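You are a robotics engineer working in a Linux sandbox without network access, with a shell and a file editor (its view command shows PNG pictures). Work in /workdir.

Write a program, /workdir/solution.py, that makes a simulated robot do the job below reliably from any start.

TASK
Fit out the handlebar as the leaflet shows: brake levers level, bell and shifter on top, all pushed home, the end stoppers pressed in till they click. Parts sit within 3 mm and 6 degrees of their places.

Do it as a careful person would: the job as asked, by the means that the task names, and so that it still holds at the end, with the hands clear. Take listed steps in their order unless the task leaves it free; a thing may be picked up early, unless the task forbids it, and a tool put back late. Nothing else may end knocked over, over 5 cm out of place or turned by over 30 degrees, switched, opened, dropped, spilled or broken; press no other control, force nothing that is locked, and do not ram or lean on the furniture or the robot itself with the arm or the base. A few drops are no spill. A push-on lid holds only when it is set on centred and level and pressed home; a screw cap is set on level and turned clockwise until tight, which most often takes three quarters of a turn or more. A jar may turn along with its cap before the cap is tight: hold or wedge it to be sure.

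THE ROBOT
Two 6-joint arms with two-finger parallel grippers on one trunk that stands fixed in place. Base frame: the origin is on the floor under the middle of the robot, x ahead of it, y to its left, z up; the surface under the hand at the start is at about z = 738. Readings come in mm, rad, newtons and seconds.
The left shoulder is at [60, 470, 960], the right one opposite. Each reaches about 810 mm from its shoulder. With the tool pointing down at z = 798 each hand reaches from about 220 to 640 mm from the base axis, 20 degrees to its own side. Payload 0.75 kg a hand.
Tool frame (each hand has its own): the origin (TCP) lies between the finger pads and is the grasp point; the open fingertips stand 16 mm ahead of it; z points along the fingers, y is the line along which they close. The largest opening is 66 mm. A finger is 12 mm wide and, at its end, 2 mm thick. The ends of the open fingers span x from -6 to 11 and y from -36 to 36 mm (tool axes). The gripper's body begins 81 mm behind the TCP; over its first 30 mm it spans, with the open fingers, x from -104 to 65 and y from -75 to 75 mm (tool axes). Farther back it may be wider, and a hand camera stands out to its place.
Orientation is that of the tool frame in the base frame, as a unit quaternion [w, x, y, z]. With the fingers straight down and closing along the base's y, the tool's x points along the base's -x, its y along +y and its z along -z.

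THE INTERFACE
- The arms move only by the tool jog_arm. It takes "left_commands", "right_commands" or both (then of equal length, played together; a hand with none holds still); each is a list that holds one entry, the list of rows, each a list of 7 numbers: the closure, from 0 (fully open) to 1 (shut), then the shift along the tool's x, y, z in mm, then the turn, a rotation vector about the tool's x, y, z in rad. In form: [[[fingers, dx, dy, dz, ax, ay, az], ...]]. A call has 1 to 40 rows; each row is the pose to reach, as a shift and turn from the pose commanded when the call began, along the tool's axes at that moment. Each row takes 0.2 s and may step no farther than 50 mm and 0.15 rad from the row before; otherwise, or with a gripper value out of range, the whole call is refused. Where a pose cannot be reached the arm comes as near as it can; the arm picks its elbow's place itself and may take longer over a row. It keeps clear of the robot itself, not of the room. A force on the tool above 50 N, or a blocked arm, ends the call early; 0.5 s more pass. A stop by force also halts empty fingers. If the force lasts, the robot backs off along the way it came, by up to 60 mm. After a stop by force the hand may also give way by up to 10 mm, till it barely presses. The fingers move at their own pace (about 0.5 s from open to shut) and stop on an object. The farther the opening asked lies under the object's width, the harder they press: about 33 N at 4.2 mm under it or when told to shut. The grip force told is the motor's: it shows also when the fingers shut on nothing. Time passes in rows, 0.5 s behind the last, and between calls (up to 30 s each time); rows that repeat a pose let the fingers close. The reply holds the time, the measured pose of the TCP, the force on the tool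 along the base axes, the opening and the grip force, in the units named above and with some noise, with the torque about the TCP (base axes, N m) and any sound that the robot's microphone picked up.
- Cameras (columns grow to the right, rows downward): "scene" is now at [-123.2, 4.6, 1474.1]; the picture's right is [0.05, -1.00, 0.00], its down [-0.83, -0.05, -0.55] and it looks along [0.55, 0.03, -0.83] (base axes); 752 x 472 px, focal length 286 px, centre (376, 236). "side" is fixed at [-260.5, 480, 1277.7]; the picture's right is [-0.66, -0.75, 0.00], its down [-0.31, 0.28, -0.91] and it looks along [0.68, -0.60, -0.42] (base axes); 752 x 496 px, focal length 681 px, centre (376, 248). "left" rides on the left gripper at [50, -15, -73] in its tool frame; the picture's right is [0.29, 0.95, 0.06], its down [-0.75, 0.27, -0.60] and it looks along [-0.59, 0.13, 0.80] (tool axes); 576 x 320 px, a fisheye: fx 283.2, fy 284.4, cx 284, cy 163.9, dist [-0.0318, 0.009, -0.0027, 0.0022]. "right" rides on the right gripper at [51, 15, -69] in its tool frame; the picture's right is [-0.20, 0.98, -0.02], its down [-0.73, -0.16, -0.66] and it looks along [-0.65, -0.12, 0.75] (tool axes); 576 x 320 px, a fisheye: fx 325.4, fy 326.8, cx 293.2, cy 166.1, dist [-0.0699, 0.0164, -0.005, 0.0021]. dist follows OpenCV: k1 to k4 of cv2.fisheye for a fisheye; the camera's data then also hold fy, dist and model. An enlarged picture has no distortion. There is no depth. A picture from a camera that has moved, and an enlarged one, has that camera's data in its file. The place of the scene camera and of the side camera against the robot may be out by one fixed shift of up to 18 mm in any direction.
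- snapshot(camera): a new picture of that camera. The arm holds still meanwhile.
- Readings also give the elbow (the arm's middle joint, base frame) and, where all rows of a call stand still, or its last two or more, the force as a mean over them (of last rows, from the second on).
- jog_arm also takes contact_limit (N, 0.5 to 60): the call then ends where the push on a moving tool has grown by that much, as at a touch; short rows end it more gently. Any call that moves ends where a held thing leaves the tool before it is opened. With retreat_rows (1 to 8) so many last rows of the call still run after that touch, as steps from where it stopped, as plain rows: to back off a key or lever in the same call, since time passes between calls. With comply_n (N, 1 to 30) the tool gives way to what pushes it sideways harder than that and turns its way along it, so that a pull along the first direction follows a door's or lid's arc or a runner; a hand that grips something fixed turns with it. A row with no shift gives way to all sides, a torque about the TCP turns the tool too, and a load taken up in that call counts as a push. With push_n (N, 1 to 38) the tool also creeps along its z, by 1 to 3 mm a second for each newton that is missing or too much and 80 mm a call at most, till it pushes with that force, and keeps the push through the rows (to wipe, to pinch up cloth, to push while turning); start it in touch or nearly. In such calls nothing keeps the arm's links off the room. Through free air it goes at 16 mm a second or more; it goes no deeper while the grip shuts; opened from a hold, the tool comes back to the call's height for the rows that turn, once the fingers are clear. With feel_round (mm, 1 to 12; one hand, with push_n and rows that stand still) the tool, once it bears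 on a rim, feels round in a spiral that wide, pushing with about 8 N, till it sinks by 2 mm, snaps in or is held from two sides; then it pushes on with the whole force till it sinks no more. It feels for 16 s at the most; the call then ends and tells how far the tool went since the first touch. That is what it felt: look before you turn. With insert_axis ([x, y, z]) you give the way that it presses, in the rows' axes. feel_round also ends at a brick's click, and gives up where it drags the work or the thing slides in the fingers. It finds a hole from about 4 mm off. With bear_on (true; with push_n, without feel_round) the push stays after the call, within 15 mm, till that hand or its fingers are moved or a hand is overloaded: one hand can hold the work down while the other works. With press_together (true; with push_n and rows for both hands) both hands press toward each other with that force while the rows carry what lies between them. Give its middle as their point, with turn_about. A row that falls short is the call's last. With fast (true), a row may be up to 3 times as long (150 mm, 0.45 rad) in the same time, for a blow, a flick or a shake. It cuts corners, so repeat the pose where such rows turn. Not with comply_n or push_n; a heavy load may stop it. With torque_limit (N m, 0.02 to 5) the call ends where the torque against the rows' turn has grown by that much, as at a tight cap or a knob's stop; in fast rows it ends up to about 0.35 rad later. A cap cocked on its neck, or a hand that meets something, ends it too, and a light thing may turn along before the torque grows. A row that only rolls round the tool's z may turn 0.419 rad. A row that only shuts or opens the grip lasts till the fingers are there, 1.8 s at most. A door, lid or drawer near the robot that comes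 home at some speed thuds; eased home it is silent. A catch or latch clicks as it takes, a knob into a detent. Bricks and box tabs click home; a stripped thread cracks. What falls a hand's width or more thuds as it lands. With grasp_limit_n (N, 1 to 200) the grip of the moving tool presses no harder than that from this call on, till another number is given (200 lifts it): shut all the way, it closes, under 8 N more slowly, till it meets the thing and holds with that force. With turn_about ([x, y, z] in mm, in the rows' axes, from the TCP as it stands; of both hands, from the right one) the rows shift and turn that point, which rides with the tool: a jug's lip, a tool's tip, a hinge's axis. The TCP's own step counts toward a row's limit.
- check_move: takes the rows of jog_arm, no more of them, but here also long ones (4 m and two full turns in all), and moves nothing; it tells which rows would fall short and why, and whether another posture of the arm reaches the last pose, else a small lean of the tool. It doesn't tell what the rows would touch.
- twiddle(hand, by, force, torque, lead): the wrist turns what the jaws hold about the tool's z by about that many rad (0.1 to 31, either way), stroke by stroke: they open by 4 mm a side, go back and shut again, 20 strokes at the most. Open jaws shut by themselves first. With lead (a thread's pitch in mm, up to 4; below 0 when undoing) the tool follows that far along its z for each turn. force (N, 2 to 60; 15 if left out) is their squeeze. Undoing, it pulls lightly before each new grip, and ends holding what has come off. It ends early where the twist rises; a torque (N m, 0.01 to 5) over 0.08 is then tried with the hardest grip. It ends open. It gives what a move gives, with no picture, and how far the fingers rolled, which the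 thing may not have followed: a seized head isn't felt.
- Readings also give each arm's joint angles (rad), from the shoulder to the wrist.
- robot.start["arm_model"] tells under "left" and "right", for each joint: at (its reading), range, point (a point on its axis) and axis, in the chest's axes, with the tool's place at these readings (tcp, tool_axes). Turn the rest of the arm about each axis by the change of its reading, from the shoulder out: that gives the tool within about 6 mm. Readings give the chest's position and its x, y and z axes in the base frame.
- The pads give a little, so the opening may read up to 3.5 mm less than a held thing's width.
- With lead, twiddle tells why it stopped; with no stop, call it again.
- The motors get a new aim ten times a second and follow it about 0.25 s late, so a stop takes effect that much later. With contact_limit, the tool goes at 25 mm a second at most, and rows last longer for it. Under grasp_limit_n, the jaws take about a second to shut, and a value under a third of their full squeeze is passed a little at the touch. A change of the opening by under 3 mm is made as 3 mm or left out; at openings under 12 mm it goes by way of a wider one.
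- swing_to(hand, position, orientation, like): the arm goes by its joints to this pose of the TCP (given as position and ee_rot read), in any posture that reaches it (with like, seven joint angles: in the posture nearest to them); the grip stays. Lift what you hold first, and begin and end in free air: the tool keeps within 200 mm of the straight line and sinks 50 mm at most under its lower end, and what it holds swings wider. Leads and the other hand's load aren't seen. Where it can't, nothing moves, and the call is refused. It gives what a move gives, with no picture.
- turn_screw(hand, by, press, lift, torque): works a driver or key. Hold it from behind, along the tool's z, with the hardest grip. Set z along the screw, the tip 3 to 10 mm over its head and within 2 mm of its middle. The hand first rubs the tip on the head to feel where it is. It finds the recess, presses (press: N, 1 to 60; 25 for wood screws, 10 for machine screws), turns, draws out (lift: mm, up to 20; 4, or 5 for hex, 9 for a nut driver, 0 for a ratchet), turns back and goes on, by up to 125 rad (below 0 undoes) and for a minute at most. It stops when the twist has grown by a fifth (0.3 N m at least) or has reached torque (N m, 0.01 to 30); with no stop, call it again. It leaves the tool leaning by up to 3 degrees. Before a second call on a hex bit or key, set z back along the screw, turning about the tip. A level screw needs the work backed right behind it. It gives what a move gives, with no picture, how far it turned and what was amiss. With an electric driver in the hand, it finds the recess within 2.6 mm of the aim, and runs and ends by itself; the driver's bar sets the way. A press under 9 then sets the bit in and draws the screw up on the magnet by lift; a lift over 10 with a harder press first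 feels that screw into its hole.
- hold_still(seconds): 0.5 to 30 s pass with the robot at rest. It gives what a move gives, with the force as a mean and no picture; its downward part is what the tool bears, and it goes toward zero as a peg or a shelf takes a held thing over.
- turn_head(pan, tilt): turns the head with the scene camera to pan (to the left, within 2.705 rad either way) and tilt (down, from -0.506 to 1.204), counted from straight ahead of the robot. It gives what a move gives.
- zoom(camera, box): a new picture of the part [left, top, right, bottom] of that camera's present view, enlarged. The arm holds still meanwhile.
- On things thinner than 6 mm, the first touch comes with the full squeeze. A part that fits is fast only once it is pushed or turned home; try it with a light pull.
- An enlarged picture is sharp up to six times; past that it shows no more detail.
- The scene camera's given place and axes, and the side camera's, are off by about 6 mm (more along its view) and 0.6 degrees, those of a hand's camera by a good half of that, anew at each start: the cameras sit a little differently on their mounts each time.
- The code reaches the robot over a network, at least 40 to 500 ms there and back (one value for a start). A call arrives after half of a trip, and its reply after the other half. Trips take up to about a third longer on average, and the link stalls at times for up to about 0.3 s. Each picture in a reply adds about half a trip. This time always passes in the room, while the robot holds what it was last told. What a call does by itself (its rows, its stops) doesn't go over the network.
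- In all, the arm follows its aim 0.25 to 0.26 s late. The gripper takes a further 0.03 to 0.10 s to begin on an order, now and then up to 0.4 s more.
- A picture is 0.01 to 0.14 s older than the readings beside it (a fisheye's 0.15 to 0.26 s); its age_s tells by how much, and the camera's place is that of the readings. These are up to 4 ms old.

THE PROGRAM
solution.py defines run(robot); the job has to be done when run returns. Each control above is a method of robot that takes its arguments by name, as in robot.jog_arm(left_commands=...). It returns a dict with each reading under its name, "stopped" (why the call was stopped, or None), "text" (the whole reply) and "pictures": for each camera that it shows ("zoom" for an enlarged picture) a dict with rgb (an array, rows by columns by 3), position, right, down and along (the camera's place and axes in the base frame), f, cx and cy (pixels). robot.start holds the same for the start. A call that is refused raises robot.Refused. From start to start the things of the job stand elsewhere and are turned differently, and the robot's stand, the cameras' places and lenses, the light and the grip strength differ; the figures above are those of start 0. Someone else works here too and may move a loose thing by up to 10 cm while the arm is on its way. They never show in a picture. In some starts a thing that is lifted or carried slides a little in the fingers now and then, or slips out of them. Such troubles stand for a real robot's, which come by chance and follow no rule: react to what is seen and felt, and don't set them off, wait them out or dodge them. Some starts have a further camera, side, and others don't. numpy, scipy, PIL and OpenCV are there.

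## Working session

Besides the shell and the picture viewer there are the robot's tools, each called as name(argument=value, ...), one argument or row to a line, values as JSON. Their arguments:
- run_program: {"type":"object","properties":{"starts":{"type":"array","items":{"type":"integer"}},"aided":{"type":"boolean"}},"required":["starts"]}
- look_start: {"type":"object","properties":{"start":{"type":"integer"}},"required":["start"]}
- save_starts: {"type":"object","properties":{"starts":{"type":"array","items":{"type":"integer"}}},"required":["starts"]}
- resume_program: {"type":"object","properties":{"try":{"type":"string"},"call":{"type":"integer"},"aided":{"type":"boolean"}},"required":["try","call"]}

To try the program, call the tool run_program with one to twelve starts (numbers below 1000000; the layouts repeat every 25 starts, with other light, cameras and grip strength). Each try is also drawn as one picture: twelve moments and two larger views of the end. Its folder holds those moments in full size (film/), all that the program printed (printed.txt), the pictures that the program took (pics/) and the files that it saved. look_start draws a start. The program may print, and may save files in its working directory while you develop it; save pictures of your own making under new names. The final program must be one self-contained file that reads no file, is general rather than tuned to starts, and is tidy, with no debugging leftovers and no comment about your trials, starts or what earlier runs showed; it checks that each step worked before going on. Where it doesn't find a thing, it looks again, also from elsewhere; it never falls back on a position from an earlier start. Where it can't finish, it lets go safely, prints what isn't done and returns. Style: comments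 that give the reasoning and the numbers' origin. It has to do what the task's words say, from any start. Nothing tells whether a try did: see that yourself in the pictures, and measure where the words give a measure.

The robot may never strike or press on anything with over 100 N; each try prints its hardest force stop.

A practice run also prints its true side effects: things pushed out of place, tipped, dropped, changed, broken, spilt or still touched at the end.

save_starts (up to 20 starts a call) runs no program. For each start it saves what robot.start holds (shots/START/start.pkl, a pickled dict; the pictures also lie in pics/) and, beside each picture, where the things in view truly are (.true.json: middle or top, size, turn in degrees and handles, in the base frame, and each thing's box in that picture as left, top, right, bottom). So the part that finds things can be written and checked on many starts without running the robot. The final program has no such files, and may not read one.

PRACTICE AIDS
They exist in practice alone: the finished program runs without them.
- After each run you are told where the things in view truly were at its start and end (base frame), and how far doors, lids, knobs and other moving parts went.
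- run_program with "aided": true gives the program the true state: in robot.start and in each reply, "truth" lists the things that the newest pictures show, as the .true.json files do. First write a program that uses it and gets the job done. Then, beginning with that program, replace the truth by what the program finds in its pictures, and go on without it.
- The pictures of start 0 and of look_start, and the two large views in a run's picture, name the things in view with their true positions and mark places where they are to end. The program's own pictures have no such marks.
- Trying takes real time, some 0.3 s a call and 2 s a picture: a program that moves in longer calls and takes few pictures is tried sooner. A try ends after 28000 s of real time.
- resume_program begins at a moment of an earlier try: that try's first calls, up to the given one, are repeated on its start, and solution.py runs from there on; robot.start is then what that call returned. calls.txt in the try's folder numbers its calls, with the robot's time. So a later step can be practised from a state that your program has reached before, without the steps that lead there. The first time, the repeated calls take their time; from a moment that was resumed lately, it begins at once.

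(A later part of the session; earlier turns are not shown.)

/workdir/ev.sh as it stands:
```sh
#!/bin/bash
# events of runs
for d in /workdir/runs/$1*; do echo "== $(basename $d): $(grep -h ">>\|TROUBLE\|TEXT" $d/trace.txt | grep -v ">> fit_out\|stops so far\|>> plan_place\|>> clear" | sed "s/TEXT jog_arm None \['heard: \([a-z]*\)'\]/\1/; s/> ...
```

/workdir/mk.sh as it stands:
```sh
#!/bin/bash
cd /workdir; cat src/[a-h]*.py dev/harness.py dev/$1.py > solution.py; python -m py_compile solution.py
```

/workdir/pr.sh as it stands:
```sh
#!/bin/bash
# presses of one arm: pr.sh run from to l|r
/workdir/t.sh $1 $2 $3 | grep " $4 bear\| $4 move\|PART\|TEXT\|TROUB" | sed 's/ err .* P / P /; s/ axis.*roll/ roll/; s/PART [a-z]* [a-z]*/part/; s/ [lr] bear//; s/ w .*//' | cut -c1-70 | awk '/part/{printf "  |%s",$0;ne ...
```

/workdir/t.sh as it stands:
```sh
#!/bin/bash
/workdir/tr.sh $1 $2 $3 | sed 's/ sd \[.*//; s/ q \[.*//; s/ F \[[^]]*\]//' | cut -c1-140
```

run_program(
  starts=[34,46,26,35],
  aided=true,
)

```text
start 34: the program ran to its end; ended at 322 s after 166 calls; force stops 0; side effects: none; picture: runs/040_start34/film.png
truly, at the start (base frame, mm): grip collar middle [327.0, 131.0, 784.0], turned 4.0 degrees; handlebar grip middle [320.0, 234.0, 784.0], turned -176.0 degrees; grip collar middle [343.0, -105.0, 784.0], turned 4.0 degrees; handlebar grip middle [350.0, -209.0, 784.0], turned -176.0 degrees; brake lever middle [431.0, 219.0, 788.0], turned 8.0 degrees; bicycle bell middle [400.0, 86.0, 790.0], turned 4.0 degrees; bar end stopper middle [332.0, 57.0, 784.0], turned 4.0 degrees; brake lever middle [458.0, -178.0, 788.0], turned 0.0 degrees; thumb shifter middle [402.0, -52.0, 785.0], turned 4.0 degrees; bar end stopper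 middle [338.0, -32.0, 784.0], turned 4.0 degrees; handlebar board middle [453.0, 21.0, 762.0], turned -86.0 degrees; handlebar stand middle [527.0, 26.0, 833.0], turned -86.0 degrees
truly, at the end (base frame, mm): grip collar middle [327.0, 131.0, 784.0], turned 4.0 degrees; handlebar grip middle [320.0, 234.0, 784.0], turned -176.0 degrees; grip collar middle [344.0, -105.0, 784.0], turned 4.0 degrees; handlebar grip middle [351.0, -209.0, 784.0], turned -176.0 degrees; brake lever middle [565.0, 159.0, 881.0], turned 4.0 degrees; bicycle bell middle [400.0, 87.0, 790.0], turned 4.0 degrees; bar end stopper middle [332.0, 58.0, 784.0], turned 4.0 degrees; brake lever middle [458.0, -178.0, 789.0], turned -1.0 degrees; thumb shifter middle [403.0, -52.0, 785.0], turned 4.0 degrees; bar end stopper middle [339.0, -32.0, 784.0], turned 4.0 degrees; yellow cycling jersey middle [586.0, -475.0, 781.0], its own corners (two of the hem, then the upper outer ends) [[615.0, -533.0, 748.0], [565.0, -486.0, 748.0], [590.0, -369.0, 748.0], [624.0, -448.0, 747.0]], the middle of its top edge [607.0, -458.0, 823.0], 17% lying open
it does not latch level

start 46: the program ran to its end; ended at 340 s after 152 calls; force stops 0; side effects: none; picture: runs/040_start46/film.png
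truly, at the start (base frame, mm): grip collar middle [344.0, 127.0, 784.0], turned -7.0 degrees; handlebar grip middle [355.0, 225.0, 784.0], turned 173.0 degrees; grip collar middle [318.0, -97.0, 784.0], turned -7.0 degrees; handlebar grip middle [307.0, -195.0, 784.0], turned 173.0 degrees; brake lever middle [457.0, 191.0, 788.0], turned -2.0 degrees; bicycle bell middle [405.0, 72.0, 790.0], turned -7.0 degrees; bar end stopper middle [336.0, 57.0, 784.0], turned -7.0 degrees; brake lever middle [414.0, -186.0, 788.0], turned -11.0 degrees; thumb shifter middle [392.0, -78.0, 786.0], turned -18.0 degrees; bar end stopper middle [326.0, -28.0, 784.0], turned -7.0 degrees; handlebar stand middle [513.0, -6.0, 831.0], turned -97.0 degrees; handlebar board middle [443.0, 2.0, 763.0], turned -97.0 degrees
truly, at the end (base frame, mm): grip collar middle [344.0, 127.0, 784.0], turned -7.0 degrees; handlebar grip middle [355.0, 225.0, 784.0], turned 173.0 degrees; grip collar middle [318.0, -97.0, 784.0], turned -7.0 degrees; handlebar grip middle [307.0, -195.0, 784.0], turned 173.0 degrees; brake lever middle [409.0, 258.0, 771.0], turned 3.0 degrees; bicycle bell middle [405.0, 73.0, 790.0], turned -7.0 degrees; bar end stopper middle [336.0, 57.0, 784.0], turned -7.0 degrees; brake lever middle [354.0, -237.0, 771.0], turned -20.0 degrees; thumb shifter middle [392.0, -78.0, 786.0], turned -18.0 degrees; bar end stopper middle [326.0, -28.0, 784.0], turned -7.0 degrees; yellow cycling jersey middle [484.0, -510.0, 783.0], its own corners (two of the hem, then the upper outer ends) [[501.0, -572.0, 750.0], [460.0, -517.0, 750.0], [507.0, -406.0, 750.0], [525.0, -490.0, 749.0]], the middle of its top edge [507.0, -497.0, 825.0], 17% lying open; folded yellow jersey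 middle [366.0, -752.0, 780.0], turned -95.0 degrees
this grasp does not push it home
this grasp does not push it home

start 26: the program ran to its end; ended at 315 s after 177 calls; force stops 0; side effects: none; picture: runs/040_start26/film.png
truly, at the start (base frame, mm): grip collar middle [292.0, 135.0, 784.0], turned 6.0 degrees; handlebar grip middle [282.0, 236.0, 784.0], turned -174.0 degrees; grip collar middle [315.0, -96.0, 784.0], turned 6.0 degrees; handlebar grip middle [325.0, -197.0, 784.0], turned -174.0 degrees; brake lever middle [391.0, 225.0, 789.0], turned 10.0 degrees; bicycle bell middle [367.0, 116.0, 791.0], turned 1.0 degrees; bar end stopper middle [299.0, 63.0, 784.0], turned 6.0 degrees; brake lever middle [430.0, -165.0, 789.0], turned 1.0 degrees; thumb shifter middle [370.0, -20.0, 786.0], turned 11.0 degrees; bar end stopper middle [308.0, -24.0, 784.0], turned 6.0 degrees; handlebar stand middle [491.0, 38.0, 833.0], turned -84.0 degrees; handlebar board middle [419.0, 31.0, 763.0], turned -84.0 degrees
truly, at the end (base frame, mm): grip collar middle [293.0, 135.0, 784.0], turned 6.0 degrees; handlebar grip middle [283.0, 236.0, 784.0], turned -174.0 degrees; grip collar middle [316.0, -96.0, 784.0], turned 6.0 degrees; handlebar grip middle [326.0, -198.0, 784.0], turned -174.0 degrees; brake lever middle [526.0, 169.0, 880.0], turned 6.0 degrees; bicycle bell middle [368.0, 115.0, 791.0], turned 1.0 degrees; bar end stopper middle [300.0, 63.0, 784.0], turned 6.0 degrees; brake lever middle [552.0, -83.0, 881.0], turned 6.0 degrees; thumb shifter middle [371.0, -20.0, 786.0], turned 11.0 degrees; bar end stopper middle [309.0, -25.0, 784.0], turned 6.0 degrees; handlebar stand middle [492.0, 38.0, 833.0],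 turned -84.0 degrees; handlebar board middle [420.0, 31.0, 763.0], turned -84.0 degrees; rusty bearing middle [633.0, 258.0, 771.0], turned 96.0 degrees; yellow cycling jersey middle [567.0, -460.0, 783.0], its own corners (two of the hem, then the upper outer ends) [[598.0, -518.0, 749.0], [546.0, -472.0, 749.0], [568.0, -354.0, 749.0], [604.0, -432.0, 749.0]], the middle of its top edge [587.0, -443.0, 825.0], 17% lying open; scrap tray middle [679.0, 372.0, 760.0], turned -89.0 degrees; handlebar leaflet middle [730.0, -11.0, 882.0], turned -73.0 degrees

start 35: the program ran to its end; ended at 325 s after 185 calls; force stops 0; side effects: none; picture: runs/040_start35/film.png
truly, at the start (base frame, mm): grip collar middle [286.0, 63.0, 775.0], turned 14.0 degrees; handlebar grip middle [262.0, 162.0, 775.0], turned -166.0 degrees; grip collar middle [340.0, -164.0, 775.0], turned 14.0 degrees; handlebar grip middle [364.0, -264.0, 775.0], turned -166.0 degrees; brake lever middle [373.0, 166.0, 779.0], turned 18.0 degrees; bicycle bell middle [364.0, 32.0, 781.0], turned 14.0 degrees; bar end stopper middle [303.0, -8.0, 775.0], turned 14.0 degrees; brake lever middle [464.0, -217.0, 779.0], turned 9.0 degrees; thumb shifter middle [404.0, -126.0, 777.0], turned 12.0 degrees; bar end stopper middle [323.0, -94.0, 775.0], turned 14.0 degrees; handlebar stand middle [498.0, -6.0, 824.0], turned -76.0 degrees; handlebar board middle [427.0, -23.0, 754.0], turned -76.0 degrees; rusty bearing middle [607.0, 231.0, 762.0], turned 104.0 degrees; scrap tray middle [582.0, 346.0, 751.0], turned -35.0 degrees
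truly, at the end (base frame, mm): grip collar middle [292.0, 62.0, 775.0], turned 13.0 degrees; handlebar grip middle [268.0, 161.0, 775.0], turned -167.0 degrees; grip collar middle [346.0, -165.0, 775.0], turned 13.0 degrees; handlebar grip middle [370.0, -265.0, 775.0], turned -167.0 degrees; brake lever middle [521.0, 127.0, 870.0], turned 13.0 degrees; bicycle bell middle [370.0, 30.0, 781.0], turned 13.0 degrees; bar end stopper middle [309.0, -9.0, 775.0], turned 13.0 degrees; brake lever middle [579.0, -121.0, 871.0], turned 13.0 degrees; thumb shifter middle [409.0, -127.0, 777.0], turned 12.0 degrees; bar end stopper middle [329.0, -95.0, 775.0], turned 13.0 degrees; handlebar stand middle [504.0, -8.0, 824.0], turned -77.0 degrees; handlebar board middle [433.0, -25.0, 754.0], turned -77.0 degrees; rusty bearing middle [607.0, 231.0, 762.0], turned 104.0 degrees; yellow cycling jersey middle [640.0, -490.0, 773.0], its own corners (two of the hem, then the upper outer ends) [[678.0, -543.0, 739.0], [621.0, -505.0, 739.0], [626.0, -385.0, 739.0], [673.0, -457.0, 739.0]], the middle of its top edge [657.0, -470.0, 815.0], 17% lying open; scrap tray middle [582.0, 346.0, 751.0], turned -35.0 degrees
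```

```bash
cd /workdir && python dev/st3.py lever 040; ./ev.sh 040; ./pr.sh 040_start46 50 75 l; ./pr.sh 040_start34 108 150 r
```

```text
26l z28.8 short 0.9 side 0.4 w 28.7 8:99.1/-2.5 11:97.0/-2.4 14:96.5/-2.3 17:96.6/-2.0 20:96.4/-2.3 23:96.5/-2.0 8:97.8/-2.7 11:96.6/-1.7 14:95.5/-1.8 5:94.8/-1.1  SNAP
26r z27.9 short -0.4 side 1.1 w 29.0 8:97.0/-2.5 11:96.9/-2.1 8:97.2/-2.2 11:97.0/-2.2 5:94.1/-1.4  SNAP
34l z28.2 short -0.4 side 0.1 w 29.4 8:101.5/-4.3 11:99.7/-4.6 14:96.2/-4.7 5:94.3/-4.3  SNAP
34r z27.6 short -0.6 side 0.4 w 29.6 8:95.3/-2.4 8:95.0/-2.4 8:95.0/-1.6 8:95.1/-1.9   it does not latch level
35l z28.6 short 0.6 side 0.8 w 28.8 8:101.6/-2.4 11:97.1/-2.4 14:96.7/-2.1 17:96.4/-2.1 20:96.5/-1.6 23:96.3/0.4 8:96.5/-1.7 11:96.5/-2.0 14:96.5/-1.8 5:94.2/-1.5  SNAP
35r z28.3 short -0.1 side 0.3 w 29.0 8:97.0/-1.9 11:96.8/-1.7 14:96.8/-1.5 17:96.8/-1.6 8:96.8/-0.9 11:96.9/-1.5 14:96.8/-1.2 5:93.7/-1.5  SNAP
46l z26.9 short 1.4 side 0.9 w 27.9 8:102.8/-2.5 11:102.4/-2.7 14:102.1/-2.5   this grasp does not push
46r z27.8 short -0.8 side 0.3 w 27.9 8:100.7/-2.8 11:100.7/-2.7 14:100.6/-2.6   this grasp does not push
== 040_start26: 0 calibrate;22 l.lever;94 snap;106 r.lever;165 snap;
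== 040_start34: 0 calibrate;22 l.lever;65 snap;77 r.lever;153 TROUBLE mount it does not latch level;155 set_down r.lever;
== 040_start35: 0 calibrate;22 l.lever;91 snap;103 r.lever;173 snap;
== 040_start46: 0 calibrate;22 l.lever;76 TROUBLE mount this grasp does not push it home;78 set_down l.lever;89 r.lever;139 TROUBLE mount this grasp does not push it home;141 set_down r.lever;

50 l move at [98 149.3 123] P [-5 2 3]  |51 part (true [578 161 877] |roll| 0.7) [0.3 148.4 -0.3] roll 0.2
52 l move at [97.6 104.7 122.8] P [0 -1 -2]  |53 part (true [573 119 877] |roll| 0.7) [0.1 103.2 -0.5] roll -0.2
54 l move at [98.1 106.5 122.9] P [3 -2 2]  |55 part (true [575 118 873] |roll| 7.5) [0.5 103.2 -1.1] roll 7.3
56 l move at [98.4 110.2 124] P [-4 2 5]
57 l move at [99 106.2 123.6] P [-1 -2 3]  |58 part (true [573 119 876] |roll| 2.1) [0.3 103.1 -0.4] roll 1.8
59 l move at [99 112.2 124.5] P [3 -1 -3]
60 l move at [99.2 105.4 124.2] P [1 -3 -2]  |61 part (true [573 119 877] |roll| 0.7) [0.4 103 -0.3] roll 0.3
62 [-0 -2 -0] at [99.3 105.5 124.1] P [-3 -1 1]
63 [-0 -5 -0] at [99.2 105.5 124.2] P [-0 -5 0]
65 [-0 -8 -0] at [99.5 105.3 124.2] P [-2 -7 -0]  |66 part (true [573 119 877] |roll| -0.9) [0.3 102.8 -0.3] roll 0.3
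68 [-0 -11 -0] at [99.2 105.1 124.3] P [-0 -11 1]  |69 part (true [573 118 877] |roll| -0.2) [0.3 102.4 -0.2] roll 0.4
71 [-0 -14 -0] at [99.6 104.6 124.6] P [-1 -14 3]  |72 part (true [573 118 877] |roll| 1.2) [0.4 102.1 -0.2] roll 0.2
73 [-0 -6 -0] at [98.8 105.2 124.6] P [-2 -6 3]
75 [-0 -0 -0] at [98.8 105.3 124.7] P [-0 0 0]

108 r move at [98.2 -113.2 120.6] P [4 2 -6]
109 r move at [98.5 -102.3 120.3] P [-1 0 1]  |110 part (true [584 -104 873] |roll| 12.9) [0.3 -100.5 0.1] roll 5.1
111 r move at [98.2 -111 120.6] P [-0 0 3]
112 r move at [98.5 -100.9 120.2] P [-4 -2 6]  |113 part (true [585 -101 876] |roll| 8.4) [1.1 -98.2 -0.6] roll 9.3
114 [0 2 0] at [98.2 -100 119.8] P [1 3 -3]
115 [0 5 0] at [98.3 -97.8 120.5] P [-1 4 -1]
117 [0 8 0] at [98.8 -97.7 119.8] P [-1 8 -1]  |118 part (true [584 -100 876] |roll| 10.0) [0.3 -95.3 -0.4] roll 8.6
119 [0 0 0] at [99.1 -97.9 119.9] P [1 1 -2]
121 r move at [99.3 -112.5 121.3] P [-1 0 0]
122 r move at [99.9 -100.5 120.8] P [-3 -1 1]  |123 part (true [585 -102 880] |roll| 1.8) [0.6 -98.3 -0.1] roll -0.1
124 [0 2 0] at [99.5 -97.9 120.6] P [-0 2 -2]
126 [0 8 0] at [100.3 -97.4 120.4] P [-2 7 -0]  |127 part (true [585 -100 880] |roll| 2.0) [1.4 -95 -0.4] roll -12.9
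128 [0 0 0] at [100.2 -97.8 120.5] P [2 1 -2]
130 r move at [98.5 -111 119.8] P [2 0 -3]
131 r move at [99 -100.5 119.7] P [3 3 -5]  |132 part (true [584 -102 873] |roll| 14.7) [0.2 -99.2 -0.3] roll 6.3
133 r move at [99.3 -112.6 120.8] P [0 -0 0]
134 r move at [98.8 -100.9 120.1] P [-4 -1 2]  |135 part (true [585 -101 876] |roll| 8.4) [1 -98.2 -0.8] roll 6.1
136 [0 2 0] at [99.1 -97.8 120.1] P [-1 1 -1]
138 [0 8 0] at [99.3 -96.6 120.1] P [-3 6 3]  |139 part (true [584 -100 876] |roll| 10.0) [0.5 -95 -0.4] roll 6.7
140 [0 0 0] at [99.5 -97.1 120.1] P [-1 -0 1]
142 r move at [100.2 -111.6 121.3] P [1 0 1]
143 r move at [100.5 -100.2 120.5] P [-3 -1 3]  |144 part (true [585 -102 879] |roll| 4.7) [1.3 -98.1 -0.5] roll -13.6
145 r move at [98.7 -110.2 120] P [1 -0 -3]
146 r move at [98.9 -101.1 119.9] P [-2 0 1]  |147 part (true [583 -104 872] |roll| 16.4) [0.9 -99.4 -0.5] roll 5.5
148 [0 2 0] at [98 -99.1 119.8] P [1 3 -3]
150 [0 8 0] at [98.3 -97 119.8] P [-1 8 -1]
```

```bash
cd /workdir && ./mk.sh t5
```

```text
(no output)
```

run_program(
  starts=[52,54,57,68,73,74,50,53,60,65,69,71],
)

```text
start 52: the program ran to its end; ended at 811 s after 395 calls; force stops 0; side effects: none; picture: runs/041_start52/film.png
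truly, at the start (base frame, mm): grip collar middle [263.0, 211.0, 780.0], turned 14.0 degrees; handlebar grip middle [238.0, 306.0, 780.0], turned -166.0 degrees; grip collar middle [318.0, -7.0, 780.0], turned 14.0 degrees; handlebar grip middle [342.0, -102.0, 780.0], turned -166.0 degrees; brake lever middle [345.0, 305.0, 782.0], turned 16.0 degrees; bicycle bell middle [338.0, 182.0, 786.0], turned 14.0 degrees; bar end stopper middle [280.0, 143.0, 780.0], turned 14.0 degrees; brake lever middle [438.0, -55.0, 784.0], turned 10.0 degrees; thumb shifter middle [364.0, 53.0, 781.0], turned 14.0 degrees; bar end stopper middle [301.0, 61.0, 780.0], turned 14.0 degrees; handlebar stand middle [467.0, 147.0, 827.0], turned -76.0 degrees; handlebar board middle [399.0, 130.0, 759.0], turned -76.0 degrees; rusty bearing middle [576.0, 386.0, 768.0], turned 104.0 degrees
truly, at the end (base frame, mm): grip collar middle [455.0, 263.0, 872.0], turned 14.0 degrees; handlebar grip middle [442.0, 317.0, 872.0], turned -166.0 degrees; grip collar middle [513.0, 37.0, 872.0], turned 14.0 degrees; handlebar grip middle [526.0, -16.0, 872.0], turned -166.0 degrees; brake lever middle [480.0, 276.0, 873.0], turned 14.0 degrees; bicycle bell middle [455.0, 251.0, 883.0], turned 14.0 degrees; bar end stopper middle [430.0, 363.0, 873.0], turned 14.0 degrees; brake lever middle [540.0, 38.0, 873.0], turned 14.0 degrees; thumb shifter middle [499.0, 47.0, 879.0], turned 14.0 degrees; bar end stopper middle [538.0, -62.0, 873.0], turned 14.0 degrees; rusty bearing middle [576.0, 386.0, 768.0], turned 104.0 degrees; yellow cycling jersey middle [618.0, -334.0, 779.0], its own corners (two of the hem, then the upper outer ends) [[657.0, -386.0, 746.0], [599.0, -349.0, 746.0], [603.0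, -229.0, 746.0], [651.0, -301.0, 745.0]], the middle of its top edge [635.0, -314.0, 821.0], 17% lying open; handlebar stand middle [466.0, 146.0, 827.0], turned -76.0 degrees; scrap tray middle [607.0, 492.0, 758.0], turned -82.0 degrees; folded yellow jersey middle [595.0, -602.0, 775.0], turned -75.0 degrees; handlebar board middle [399.0, 130.0, 759.0], turned -76.0 degrees
left collar, attempt 1: it is not home
The handlebar is fitted out.

start 54: the program ran to its end; ended at 978 s after 417 calls; force stops 0; side effects: none; picture: runs/041_start54/film.png
truly, at the start (base frame, mm): grip collar middle [292.0, 236.0, 772.0], turned 5.0 degrees; handlebar grip middle [284.0, 335.0, 772.0], turned -175.0 degrees; grip collar middle [311.0, 8.0, 772.0], turned 5.0 degrees; handlebar grip middle [319.0, -91.0, 772.0], turned -175.0 degrees; brake lever middle [391.0, 322.0, 777.0], turned 9.0 degrees; bicycle bell middle [361.0, 219.0, 779.0], turned 17.0 degrees; bar end stopper middle [298.0, 165.0, 772.0], turned 5.0 degrees; brake lever middle [424.0, -61.0, 777.0], turned 2.0 degrees; thumb shifter middle [363.0, 37.0, 774.0], turned 3.0 degrees; bar end stopper middle [305.0, 79.0, 772.0], turned 5.0 degrees; handlebar stand middle [487.0, 137.0, 820.0], turned -85.0 degrees; handlebar board middle [415.0, 131.0, 752.0], turned -85.0 degrees; rusty bearing middle [633.0, 355.0, 760.0], turned 95.0 degrees
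truly, at the end (base frame, mm): grip collar middle [493.0, 258.0, 866.0], turned 6.0 degrees; handlebar grip middle [488.0, 314.0, 866.0], turned -174.0 degrees; grip collar middle [517.0, 22.0, 866.0], turned 6.0 degrees; handlebar grip middle [523.0, -34.0, 866.0], turned -174.0 degrees; brake lever middle [519.0, 267.0, 867.0], turned 6.0 degrees; bicycle bell middle [490.0, 246.0, 878.0], turned 6.0 degrees; bar end stopper middle [483.0, 362.0, 867.0], turned 6.0 degrees; brake lever middle [545.0, 19.0, 867.0], turned 6.0 degrees; thumb shifter middle [505.0, 34.0, 873.0], turned 6.0 degrees; bar end stopper middle [528.0, -81.0, 867.0], turned 6.0 degrees; yellow cycling jersey middle [556.0, -362.0, 771.0], its own corners (two of the hem, then the upper outer ends) [[585.0, -420.0, 738.0], [534.0, -374.0, 738.0], [558.0, -256.0, 738.0], [593.0, -335.0, 737.0]], the middle of its top edge [576.0, -345.0, 813.0], 17% lying open; folded yellow jersey middle [488.0, -623.0, 767.0], turned -84.0 degrees; folded yellow jersey middle [496.0, -618.0, 747.0], turned -87.0 degrees; handlebar stand middle [486.0, 138.0, 820.0], turned -84.0 degrees; rusty bearing middle [633.0, 355.0, 760.0], turned 95.0 degrees; handlebar board middle [415.0, 132.0, 752.0], turned -85.0 degrees
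The handlebar is fitted out.

start 57: the program ran to its end; ended at 911 s after 473 calls; force stops 0; side effects: none; picture: runs/041_start57/film.png
truly, at the start (base frame, mm): grip collar middle [293.0, 24.0, 776.0], turned 0.0 degrees; handlebar grip middle [293.0, 125.0, 776.0], turned -180.0 degrees; grip collar middle [294.0, -208.0, 776.0], turned 0.0 degrees; handlebar grip middle [294.0, -310.0, 776.0], turned -180.0 degrees; brake lever middle [412.0, 98.0, 779.0], turned 6.0 degrees; bicycle bell middle [362.0, -25.0, 782.0], turned 0.0 degrees; bar end stopper middle [293.0, -48.0, 776.0], turned 0.0 degrees; brake lever middle [401.0, -287.0, 780.0], turned -4.0 degrees; thumb shifter middle [355.0, -160.0, 778.0], turned 0.0 degrees; bar end stopper middle [293.0, -136.0, 776.0], turned 0.0 degrees; handlebar stand middle [482.0, -92.0, 824.0], turned -90.0 degrees; handlebar board middle [409.0, -92.0, 755.0], turned -90.0 degrees; rusty bearing middle [644.0, 113.0, 763.0], turned 90.0 degrees
truly, at the end (base frame, mm): grip collar middle [505.0, 27.0, 871.0], turned -1.0 degrees; handlebar grip middle [506.0, 85.0, 871.0], turned 179.0 degrees; grip collar middle [502.0, -214.0, 871.0], turned -1.0 degrees; handlebar grip middle [502.0, -271.0, 871.0], turned 179.0 degrees; brake lever middle [533.0, 33.0, 872.0], turned -1.0 degrees; bicycle bell middle [502.0, 15.0, 883.0], turned -1.0 degrees; bar end stopper middle [507.0, 133.0, 872.0], turned -1.0 degrees; brake lever middle [530.0, -220.0, 871.0], turned -1.0 degrees; thumb shifter middle [491.0, -201.0, 878.0], turned -1.0 degrees; bar end stopper middle [501.0, -319.0, 872.0], turned -1.0 degrees; yellow cycling jersey middle [508.0, -596.0, 774.0], its own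 corners (two of the hem, then the upper outer ends) [[533.0, -656.0, 741.0], [486.0, -605.0, 741.0], [519.0, -490.0, 741.0], [548.0, -572.0, 740.0]], the middle of its top edge [530.0, -580.0, 816.0], 17% lying open; handlebar stand middle [485.0, -93.0, 824.0], turned -91.0 degrees
The handlebar is fitted out.

start 68: the program ran to its end; ended at 1192 s after 515 calls; force stops 0; side effects: none; picture: runs/041_start68/film.png
truly, at the start (base frame, mm): grip collar middle [337.0, 216.0, 778.0], turned 12.0 degrees; handlebar grip middle [315.0, 314.0, 778.0], turned -168.0 degrees; grip collar middle [385.0, -6.0, 778.0], turned 12.0 degrees; handlebar grip middle [406.0, -104.0, 778.0], turned -168.0 degrees; brake lever middle [423.0, 315.0, 783.0], turned 17.0 degrees; bicycle bell middle [412.0, 184.0, 785.0], turned 12.0 degrees; bar end stopper middle [352.0, 147.0, 778.0], turned 12.0 degrees; brake lever middle [513.0, -52.0, 781.0], turned -5.0 degrees; thumb shifter middle [448.0, 34.0, 780.0], turned -1.0 degrees; bar end stopper middle [370.0, 63.0, 778.0], turned 12.0 degrees; handlebar stand middle [542.0, 144.0, 826.0], turned -78.0 degrees; handlebar board middle [472.0, 129.0, 757.0], turned -78.0 degrees
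truly, at the end (base frame, mm): grip collar middle [535.0, 264.0, 872.0], turned 13.0 degrees; handlebar grip middle [522.0, 319.0, 872.0], turned -167.0 degrees; grip collar middle [587.0, 34.0, 872.0], turned 13.0 degrees; handlebar grip middle [599.0, -21.0, 872.0], turned -167.0 degrees; brake lever middle [560.0, 276.0, 872.0], turned 13.0 degrees; bicycle bell middle [534.0, 251.0, 883.0], turned 13.0 degrees; bar end stopper middle [512.0, 366.0, 872.0], turned 13.0 degrees; brake lever middle [614.0, 34.0, 873.0], turned 13.0 degrees; thumb shifter middle [574.0, 43.0, 879.0], turned 13.0 degrees; bar end stopper middle [610.0, -68.0, 872.0], turned 13.0 degrees; handlebar stand middle [542.0, 145.0, 826.0], turned -77.0 degrees; rusty bearing middle [658.0, 379.0, 766.0], turned 102.0 degrees; yellow cycling jersey middle [675.0, -342.0, 777.0], its own corners (two of the hem, then the upper outer ends) [[712.0, -395.0, 744.0], [656.0, -356.0, 744.0], [664.0, -236.0, 744.0], [709.0, -310.0, 743.0]], the middle of its top edge [693.0, -322.0, 819.0], 17% lying open; handlebar board middle [473.0, 130.0, 757.0], turned -78.0 degrees
right lever, attempt 1: it is not where it should be
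right collar, attempt 1: it is not home
left grip, attempt 1: stopped in row 14 (left hand): the held thing left the tool; the commanded pose is now the measured one
left grip, attempt 2: stopped in row 9 (left hand): the held thing left the tool; the commanded pose is now the measured one
left grip, attempt 3: it is not where it should be
The handlebar is fitted out.

start 73: the program ran to its end; ended at 855 s after 428 calls; force stops 0; side effects: none; picture: runs/041_start73/film.png
truly, at the start (base frame, mm): grip collar middle [292.0, 227.0, 769.0], turned 9.0 degrees; handlebar grip middle [277.0, 329.0, 769.0], turned -171.0 degrees; grip collar middle [327.0, -5.0, 769.0], turned 9.0 degrees; handlebar grip middle [342.0, -107.0, 769.0], turned -171.0 degrees; brake lever middle [388.0, 323.0, 773.0], turned 13.0 degrees; bicycle bell middle [368.0, 189.0, 775.0], turned 9.0 degrees; bar end stopper middle [303.0, 155.0, 769.0], turned 9.0 degrees; brake lever middle [447.0, -68.0, 773.0], turned 5.0 degrees; thumb shifter middle [381.0, 53.0, 770.0], turned 9.0 degrees; bar end stopper middle [316.0, 67.0, 769.0], turned 9.0 degrees; handlebar stand middle [499.0, 140.0, 818.0], turned -81.0 degrees; handlebar board middle [426.0, 129.0, 747.0], turned -81.0 degrees
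truly, at the end (base frame, mm): grip collar middle [500.0, 263.0, 865.0], turned 8.0 degrees; handlebar grip middle [492.0, 320.0, 866.0], turned -172.0 degrees; grip collar middle [536.0, 22.0, 865.0], turned 8.0 degrees; handlebar grip middle [544.0, -36.0, 866.0], turned -172.0 degrees; brake lever middle [527.0, 273.0, 866.0], turned 8.0 degrees; bicycle bell middle [499.0, 250.0, 878.0], turned 8.0 degrees; bar end stopper middle [485.0, 369.0, 866.0], turned 8.0 degrees; brake lever middle [564.0, 20.0, 866.0], turned 8.0 degrees; thumb shifter middle [523.0, 33.0, 872.0], turned 8.0 degrees; bar end stopper middle [551.0, -84.0, 866.0], turned 8.0 degrees; yellow cycling jersey middle [598.0, -355.0, 767.0], its own corners (two of the hem, then the upper outer ends) [[632.0, -410.0, 733.0], [578.0, -368.0, 733.0], [593.0, -249.0, 733.0], [634.0, -325.0, 733.0]], the middle of its top edge [617.0, -336.0, 809.0], 17% lying open; folded yellow jersey middle [548.0, -619.0, 763.0], turned -80.0 degrees; handlebar stand middle [498.0, 140.0, 818.0], turned -82.0 degrees; rusty bearing middle [628.0, 366.0, 755.0], turned 99.0 degrees; scrap tray middle [612.0, 470.0, 745.0], turned -90.0 degrees; folded yellow jersey middle [556.0, -614.0, 742.0], turned -83.0 degrees
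right grip, attempt 1: stopped in row 9 (right hand): the held thing left the tool; the commanded pose is now the measured one
The handlebar is fitted out.

start 74: the program ran to its end; ended at 812 s after 423 calls; force stops 0; side effects: none; picture: runs/041_start74/film.png
truly, at the start (base frame, mm): grip collar middle [342.0, 49.0, 783.0], turned -178.0 degrees; handlebar grip middle [343.0, 148.0, 783.0], turned 179.0 degrees; grip collar middle [337.0, -177.0, 783.0], turned -1.0 degrees; handlebar grip middle [335.0, -276.0, 783.0], turned 179.0 degrees; brake lever middle [448.0, 124.0, 788.0], turned 3.0 degrees; bicycle bell middle [407.0, 1.0, 790.0], turned -1.0 degrees; bar end stopper middle [340.0, -21.0, 783.0], turned -1.0 degrees; brake lever middle [441.0, -256.0, 788.0], turned -5.0 degrees; thumb shifter middle [398.0, -131.0, 785.0], turned -1.0 degrees; bar end stopper middle [339.0, -107.0, 783.0], turned -1.0 degrees; handlebar stand middle [523.0, -67.0, 831.0], turned -91.0 degrees; handlebar board middle [452.0, -66.0, 763.0], turned -91.0 degrees
truly, at the end (base frame, mm): grip collar middle [546.0, 49.0, 876.0], turned 179.0 degrees; handlebar grip middle [548.0, 105.0, 876.0], turned 179.0 degrees; grip collar middle [541.0, -186.0, 876.0], turned -1.0 degrees; handlebar grip middle [539.0, -241.0, 876.0], turned 179.0 degrees; brake lever middle [573.0, 54.0, 877.0], turned -1.0 degrees; bicycle bell middle [542.0, 37.0, 888.0], turned -1.0 degrees; bar end stopper middle [549.0, 152.0, 877.0], turned -1.0 degrees; brake lever middle [567.0, -192.0, 877.0], turned -1.0 degrees; thumb shifter middle [530.0, -173.0, 883.0], turned -1.0 degrees; bar end stopper middle [538.0, -289.0, 877.0], turned -1.0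 degrees; yellow cycling jersey middle [542.0, -572.0, 783.0], its own corners (two of the hem, then the upper outer ends) [[565.0, -632.0, 749.0], [519.0, -581.0, 749.0], [554.0, -466.0, 749.0], [581.0, -548.0, 749.0]], the middle of its top edge [563.0, -556.0, 824.0], 17% lying open
The handlebar is fitted out.

start 50: the program ran to its end; ended at 899 s after 452 calls; force stops 0; side effects: none; picture: runs/041_start50/film.png
truly, at the start (base frame, mm): grip collar middle [338.0, 81.0, 775.0], turned -2.0 degrees; handlebar grip middle [341.0, 184.0, 775.0], turned 178.0 degrees; grip collar middle [331.0, -154.0, 775.0], turned -2.0 degrees; handlebar grip middle [329.0, -256.0, 775.0], turned 178.0 degrees; brake lever middle [449.0, 158.0, 780.0], turned 3.0 degrees; bicycle bell middle [406.0, 30.0, 782.0], turned -2.0 degrees; bar end stopper middle [336.0, 8.0, 775.0], turned -2.0 degrees; brake lever middle [438.0, -237.0, 780.0], turned -6.0 degrees; thumb shifter middle [382.0, -126.0, 777.0], turned -14.0 degrees; bar end stopper middle [333.0, -81.0, 775.0], turned -1.0 degrees; handlebar stand middle [525.0, -41.0, 824.0], turned -92.0 degrees; handlebar board middle [452.0, -39.0, 754.0], turned -92.0 degrees
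truly, at the end (base frame, mm): grip collar middle [551.0, 79.0, 872.0], turned -2.0 degrees; handlebar grip middle [553.0, 137.0, 872.0], turned 178.0 degrees; grip collar middle [543.0, -165.0, 872.0], turned -2.0 degrees; handlebar grip middle [542.0, -222.0, 872.0], turned 178.0 degrees; brake lever middle [579.0, 84.0, 872.0], turned -2.0 degrees; bicycle bell middle [546.0, 66.0, 883.0], turned -2.0 degrees; bar end stopper middle [554.0, 186.0, 872.0], turned -2.0 degrees; brake lever middle [571.0, -171.0, 872.0], turned -2.0 degrees; thumb shifter middle [533.0, -152.0, 879.0], turned -2.0 degrees; bar end stopper middle [540.0, -272.0, 872.0], turned -2.0 degrees; yellow cycling jersey middle [537.0, -546.0, 773.0], its own corners (two of the hem, then the upper outer ends) [[560.0, -606.0, 740.0], [514.0, -555.0, 739.0], [551.0, -440.0, 740.0], [577.0, -522.0, 739.0]], the middle of its top edge [559.0, -530.0, 815.0], 17% lying open
The handlebar is fitted out.

start 53: the program ran to its end; ended at 879 s after 444 calls; force stops 0; side effects: none; picture: runs/041_start53/film.png
truly, at the start (base frame, mm): grip collar middle [349.0, 177.0, 779.0], turned 177.0 degrees; handlebar grip middle [354.0, 280.0, 779.0], turned 177.0 degrees; grip collar middle [338.0, -59.0, 779.0], turned -3.0 degrees; handlebar grip middle [333.0, -162.0, 779.0], turned 177.0 degrees; brake lever middle [456.0, 242.0, 781.0], turned 1.0 degrees; bicycle bell middle [416.0, 125.0, 785.0], turned -3.0 degrees; bar end stopper middle [346.0, 104.0, 779.0], turned -3.0 degrees; brake lever middle [443.0, -145.0, 783.0], turned -7.0 degrees; thumb shifter middle [397.0, -39.0, 780.0], turned -4.0 degrees; bar end stopper middle [341.0, 14.0, 779.0],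 turned -3.0 degrees; handlebar stand middle [535.0, 50.0, 828.0], turned -93.0 degrees; handlebar board middle [462.0, 53.0, 757.0], turned -93.0 degrees
truly, at the end (base frame, mm): grip collar middle [560.0, 172.0, 876.0], turned 178.0 degrees; handlebar grip middle [562.0, 230.0, 876.0], turned 178.0 degrees; grip collar middle [551.0, -73.0, 876.0], turned -2.0 degrees; handlebar grip middle [549.0, -132.0, 876.0], turned 178.0 degrees; brake lever middle [588.0, 177.0, 877.0], turned -2.0 degrees; bicycle bell middle [555.0, 159.0, 888.0], turned -2.0 degrees; bar end stopper middle [564.0, 279.0, 876.0], turned -2.0 degrees; brake lever middle [578.0, -80.0, 876.0], turned -2.0 degrees; thumb shifter middle [540.0, -60.0, 883.0], turned -2.0 degrees; bar end stopper middle [547.0, -181.0, 876.0], turned -2.0 degrees; yellow cycling jersey middle [536.0, -455.0, 777.0], its own corners (two of the hem, then the upper outer ends) [[557.0, -516.0, 743.0], [513.0, -463.0, 743.0], [552.0, -349.0, 743.0], [576.0, -432.0, 743.0]], the middle of its top edge [558.0, -440.0, 818.0], 17% lying open; folded yellow jersey middle [434.0, -704.0, 773.0], turned -92.0 degrees; folded yellow jersey middle [443.0, -700.0, 752.0], turned -94.0 degrees
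The handlebar is fitted out.

start 60: the program ran to its end; ended at 952 s after 454 calls; force stops 0; side effects: none; picture: runs/041_start60/film.png
truly, at the start (base frame, mm): grip collar middle [286.0, 63.0, 775.0], turned 14.0 degrees; handlebar grip middle [262.0, 162.0, 775.0], turned -166.0 degrees; grip collar middle [340.0, -164.0, 775.0], turned 14.0 degrees; handlebar grip middle [364.0, -264.0, 775.0], turned -166.0 degrees; brake lever middle [373.0, 166.0, 779.0], turned 18.0 degrees; bicycle bell middle [364.0, 32.0, 781.0], turned 14.0 degrees; bar end stopper middle [303.0, -8.0, 775.0], turned 14.0 degrees; brake lever middle [464.0, -217.0, 779.0], turned 9.0 degrees; thumb shifter middle [404.0, -126.0, 777.0], turned 12.0 degrees; bar end stopper middle [323.0, -94.0, 775.0], turned 14.0 degrees; handlebar stand middle [498.0, -6.0, 824.0], turned -76.0 degrees; handlebar board middle [427.0, -23.0, 754.0], turned -76.0 degrees
truly, at the end (base frame, mm): grip collar middle [490.0, 115.0, 871.0], turned 14.0 degrees; handlebar grip middle [477.0, 171.0, 871.0], turned -166.0 degrees; grip collar middle [547.0, -120.0, 871.0], turned 14.0 degrees; handlebar grip middle [561.0, -176.0, 871.0], turned -166.0 degrees; brake lever middle [516.0, 128.0, 871.0], turned 14.0 degrees; bicycle bell middle [489.0, 102.0, 883.0], turned 14.0 degrees; bar end stopper middle [465.0, 219.0, 871.0], turned 14.0 degrees; brake lever middle [576.0, -120.0, 871.0], turned 14.0 degrees; thumb shifter middle [534.0, -111.0, 878.0], turned 14.0 degrees; bar end stopper middle [572.0, -224.0, 871.0], turned 14.0 degrees; scrap tray middle [582.0, 346.0, 751.0], turned -35.0 degrees; yellow cycling jersey middle [640.0, -490.0, 773.0],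 its own corners (two of the hem, then the upper outer ends) [[678.0, -543.0, 739.0], [621.0, -505.0, 739.0], [626.0, -385.0, 739.0], [673.0, -457.0, 739.0]], the middle of its top edge [657.0, -470.0, 815.0], 17% lying open; rusty bearing middle [607.0, 231.0, 762.0], turned 104.0 degrees
The handlebar is fitted out.

start 65: the program ran to its end; ended at 973 s after 479 calls; force stops 0; side effects: none; picture: runs/041_start65/film.png
truly, at the start (base frame, mm): grip collar middle [340.0, 178.0, 778.0], turned -8.0 degrees; handlebar grip middle [354.0, 281.0, 778.0], turned 172.0 degrees; grip collar middle [306.0, -57.0, 778.0], turned -8.0 degrees; handlebar grip middle [292.0, -160.0, 778.0], turned 172.0 degrees; brake lever middle [460.0, 243.0, 782.0], turned -4.0 degrees; bicycle bell middle [403.0, 141.0, 785.0], turned -13.0 degrees; bar end stopper middle [329.0, 105.0, 778.0], turned -8.0 degrees; brake lever middle [404.0, -153.0, 782.0], turned -12.0 degrees; thumb shifter middle [375.0, -17.0, 780.0], turned -8.0 degrees; bar end stopper middle [317.0, 16.0, 778.0], turned -8.0 degrees; handlebar stand middle [514.0, 33.0, 828.0], turned -98.0 degrees; handlebar board middle [441.0, 44.0, 756.0], turned -98.0 degrees
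truly, at the end (base frame, mm): grip collar middle [552.0, 154.0, 876.0], turned -8.0 degrees; handlebar grip middle [560.0, 212.0, 876.0], turned 172.0 degrees; grip collar middle [518.0, -90.0, 876.0], turned -8.0 degrees; handlebar grip middle [510.0, -148.0, 876.0], turned 172.0 degrees; brake lever middle [580.0, 156.0, 876.0], turned -8.0 degrees; bicycle bell middle [546.0, 142.0, 887.0], turned -8.0 degrees; bar end stopper middle [567.0, 261.0, 876.0], turned -8.0 degrees; brake lever middle [545.0, -100.0, 876.0], turned -8.0 degrees; thumb shifter middle [508.0, -76.0, 882.0], turned -8.0 degrees; bar end stopper middle [503.0, -197.0, 876.0], turned -8.0 degrees; yellow cycling jersey middle [467.0, -469.0, 776.0], its own corners (two of the hem, then the upper outer ends) [[483.0, -532.0, 742.0], [444.0, -475.0, 742.0], [493.0, -366.0, 742.0], [510.0, -450.0, 742.0]], the middle of its top edge [491.0, -456.0, 817.0], 17% lying open; folded yellow jersey middle [343.0, -708.0, 772.0], turned -97.0 degrees; folded yellow jersey middle [352.0, -705.0, 751.0], turned -99.0 degrees
The handlebar is fitted out.

start 69: the program ran to its end; ended at 907 s after 442 calls; force stops 0; side effects: none; picture: runs/041_start69/film.png
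truly, at the start (base frame, mm): grip collar middle [343.0, 141.0, 768.0], turned -6.0 degrees; handlebar grip middle [353.0, 237.0, 768.0], turned 174.0 degrees; grip collar middle [320.0, -80.0, 768.0], turned -6.0 degrees; handlebar grip middle [310.0, -176.0, 768.0], turned 174.0 degrees; brake lever middle [453.0, 206.0, 773.0], turned -2.0 degrees; bicycle bell middle [403.0, 88.0, 775.0], turned -6.0 degrees; bar end stopper middle [335.0, 72.0, 768.0], turned -6.0 degrees; brake lever middle [414.0, -166.0, 773.0], turned -10.0 degrees; thumb shifter middle [395.0, -21.0, 770.0], turned 0.0 degrees; bar end stopper middle [327.0, -11.0, 768.0], turned -6.0 degrees; handlebar stand middle [510.0, 12.0, 815.0], turned -96.0 degrees; handlebar board middle [441.0, 19.0, 748.0], turned -96.0 degrees
truly, at the end (base frame, mm): grip collar middle [543.0, 125.0, 860.0], turned -6.0 degrees; handlebar grip middle [549.0, 180.0, 860.0], turned 174.0 degrees; grip collar middle [519.0, -104.0, 860.0], turned -6.0 degrees; handlebar grip middle [513.0, -158.0, 860.0], turned 174.0 degrees; brake lever middle [569.0, 128.0, 860.0], turned -6.0 degrees; bicycle bell middle [538.0, 114.0, 871.0], turned -6.0 degrees; bar end stopper middle [553.0, 226.0, 860.0], turned -6.0 degrees; brake lever middle [544.0, -112.0, 860.0], turned -6.0 degrees; thumb shifter middle [510.0, -91.0, 866.0], turned -6.0 degrees; bar end stopper middle [509.0, -204.0, 860.0], turned -6.0 degrees; yellow cycling jersey middle [487.0, -492.0, 769.0], its own corners (two of the hem, then the upper outer ends) [[506.0, -554.0, 735.0], [464.0, -499.0, 735.0], [509.0, -388.0, 735.0], [529.0, -472.0, 735.0]], the middle of its top edge [510.0, -479.0, 810.0], 17% lying open; folded yellow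 jersey middle [372.0, -735.0, 765.0], turned -95.0 degrees
The handlebar is fitted out.

start 71: the program ran to its end; ended at 1051 s after 520 calls; force stops 0; side effects: none; picture: runs/041_start71/film.png
truly, at the start (base frame, mm): grip collar middle [344.0, 127.0, 784.0], turned -7.0 degrees; handlebar grip middle [355.0, 225.0, 784.0], turned 173.0 degrees; grip collar middle [318.0, -97.0, 784.0], turned -7.0 degrees; handlebar grip middle [307.0, -195.0, 784.0], turned 173.0 degrees; brake lever middle [457.0, 191.0, 788.0], turned -2.0 degrees; bicycle bell middle [405.0, 73.0, 790.0], turned -7.0 degrees; bar end stopper middle [336.0, 57.0, 784.0], turned -7.0 degrees; brake lever middle [414.0, -186.0, 788.0], turned -11.0 degrees; thumb shifter middle [392.0, -78.0, 786.0], turned -18.0 degrees; bar end stopper middle [326.0, -28.0, 784.0], turned -7.0 degrees; handlebar stand middle [513.0, -6.0, 831.0], turned -97.0 degrees; handlebar board middle [443.0, 2.0, 763.0], turned -97.0 degrees
truly, at the end (base frame, mm): grip collar middle [550.0, 109.0, 877.0], turned -7.0 degrees; handlebar grip middle [557.0, 164.0, 877.0], turned 173.0 degrees; grip collar middle [522.0, -124.0, 877.0], turned -7.0 degrees; handlebar grip middle [516.0, -179.0, 877.0], turned 173.0 degrees; brake lever middle [577.0, 112.0, 877.0], turned -7.0 degrees; bicycle bell middle [545.0, 97.0, 888.0], turned -7.0 degrees; bar end stopper middle [562.0, 211.0, 877.0], turned -7.0 degrees; brake lever middle [548.0, -132.0, 877.0], turned -7.0 degrees; thumb shifter middle [513.0, -110.0, 883.0], turned -7.0 degrees; bar end stopper middle [510.0, -226.0, 877.0], turned -7.0 degrees; yellow cycling jersey middle [484.0, -510.0, 783.0], its own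 corners (two of the hem, then the upper outer ends) [[501.0, -572.0, 750.0], [460.0, -517.0, 750.0], [507.0, -406.0, 750.0], [525.0, -490.0, 749.0]], the middle of its top edge [507.0, -497.0, 825.0], 17% lying open; folded yellow jersey middle [366.0, -752.0, 780.0], turned -95.0 degrees
The handlebar is fitted out.
```

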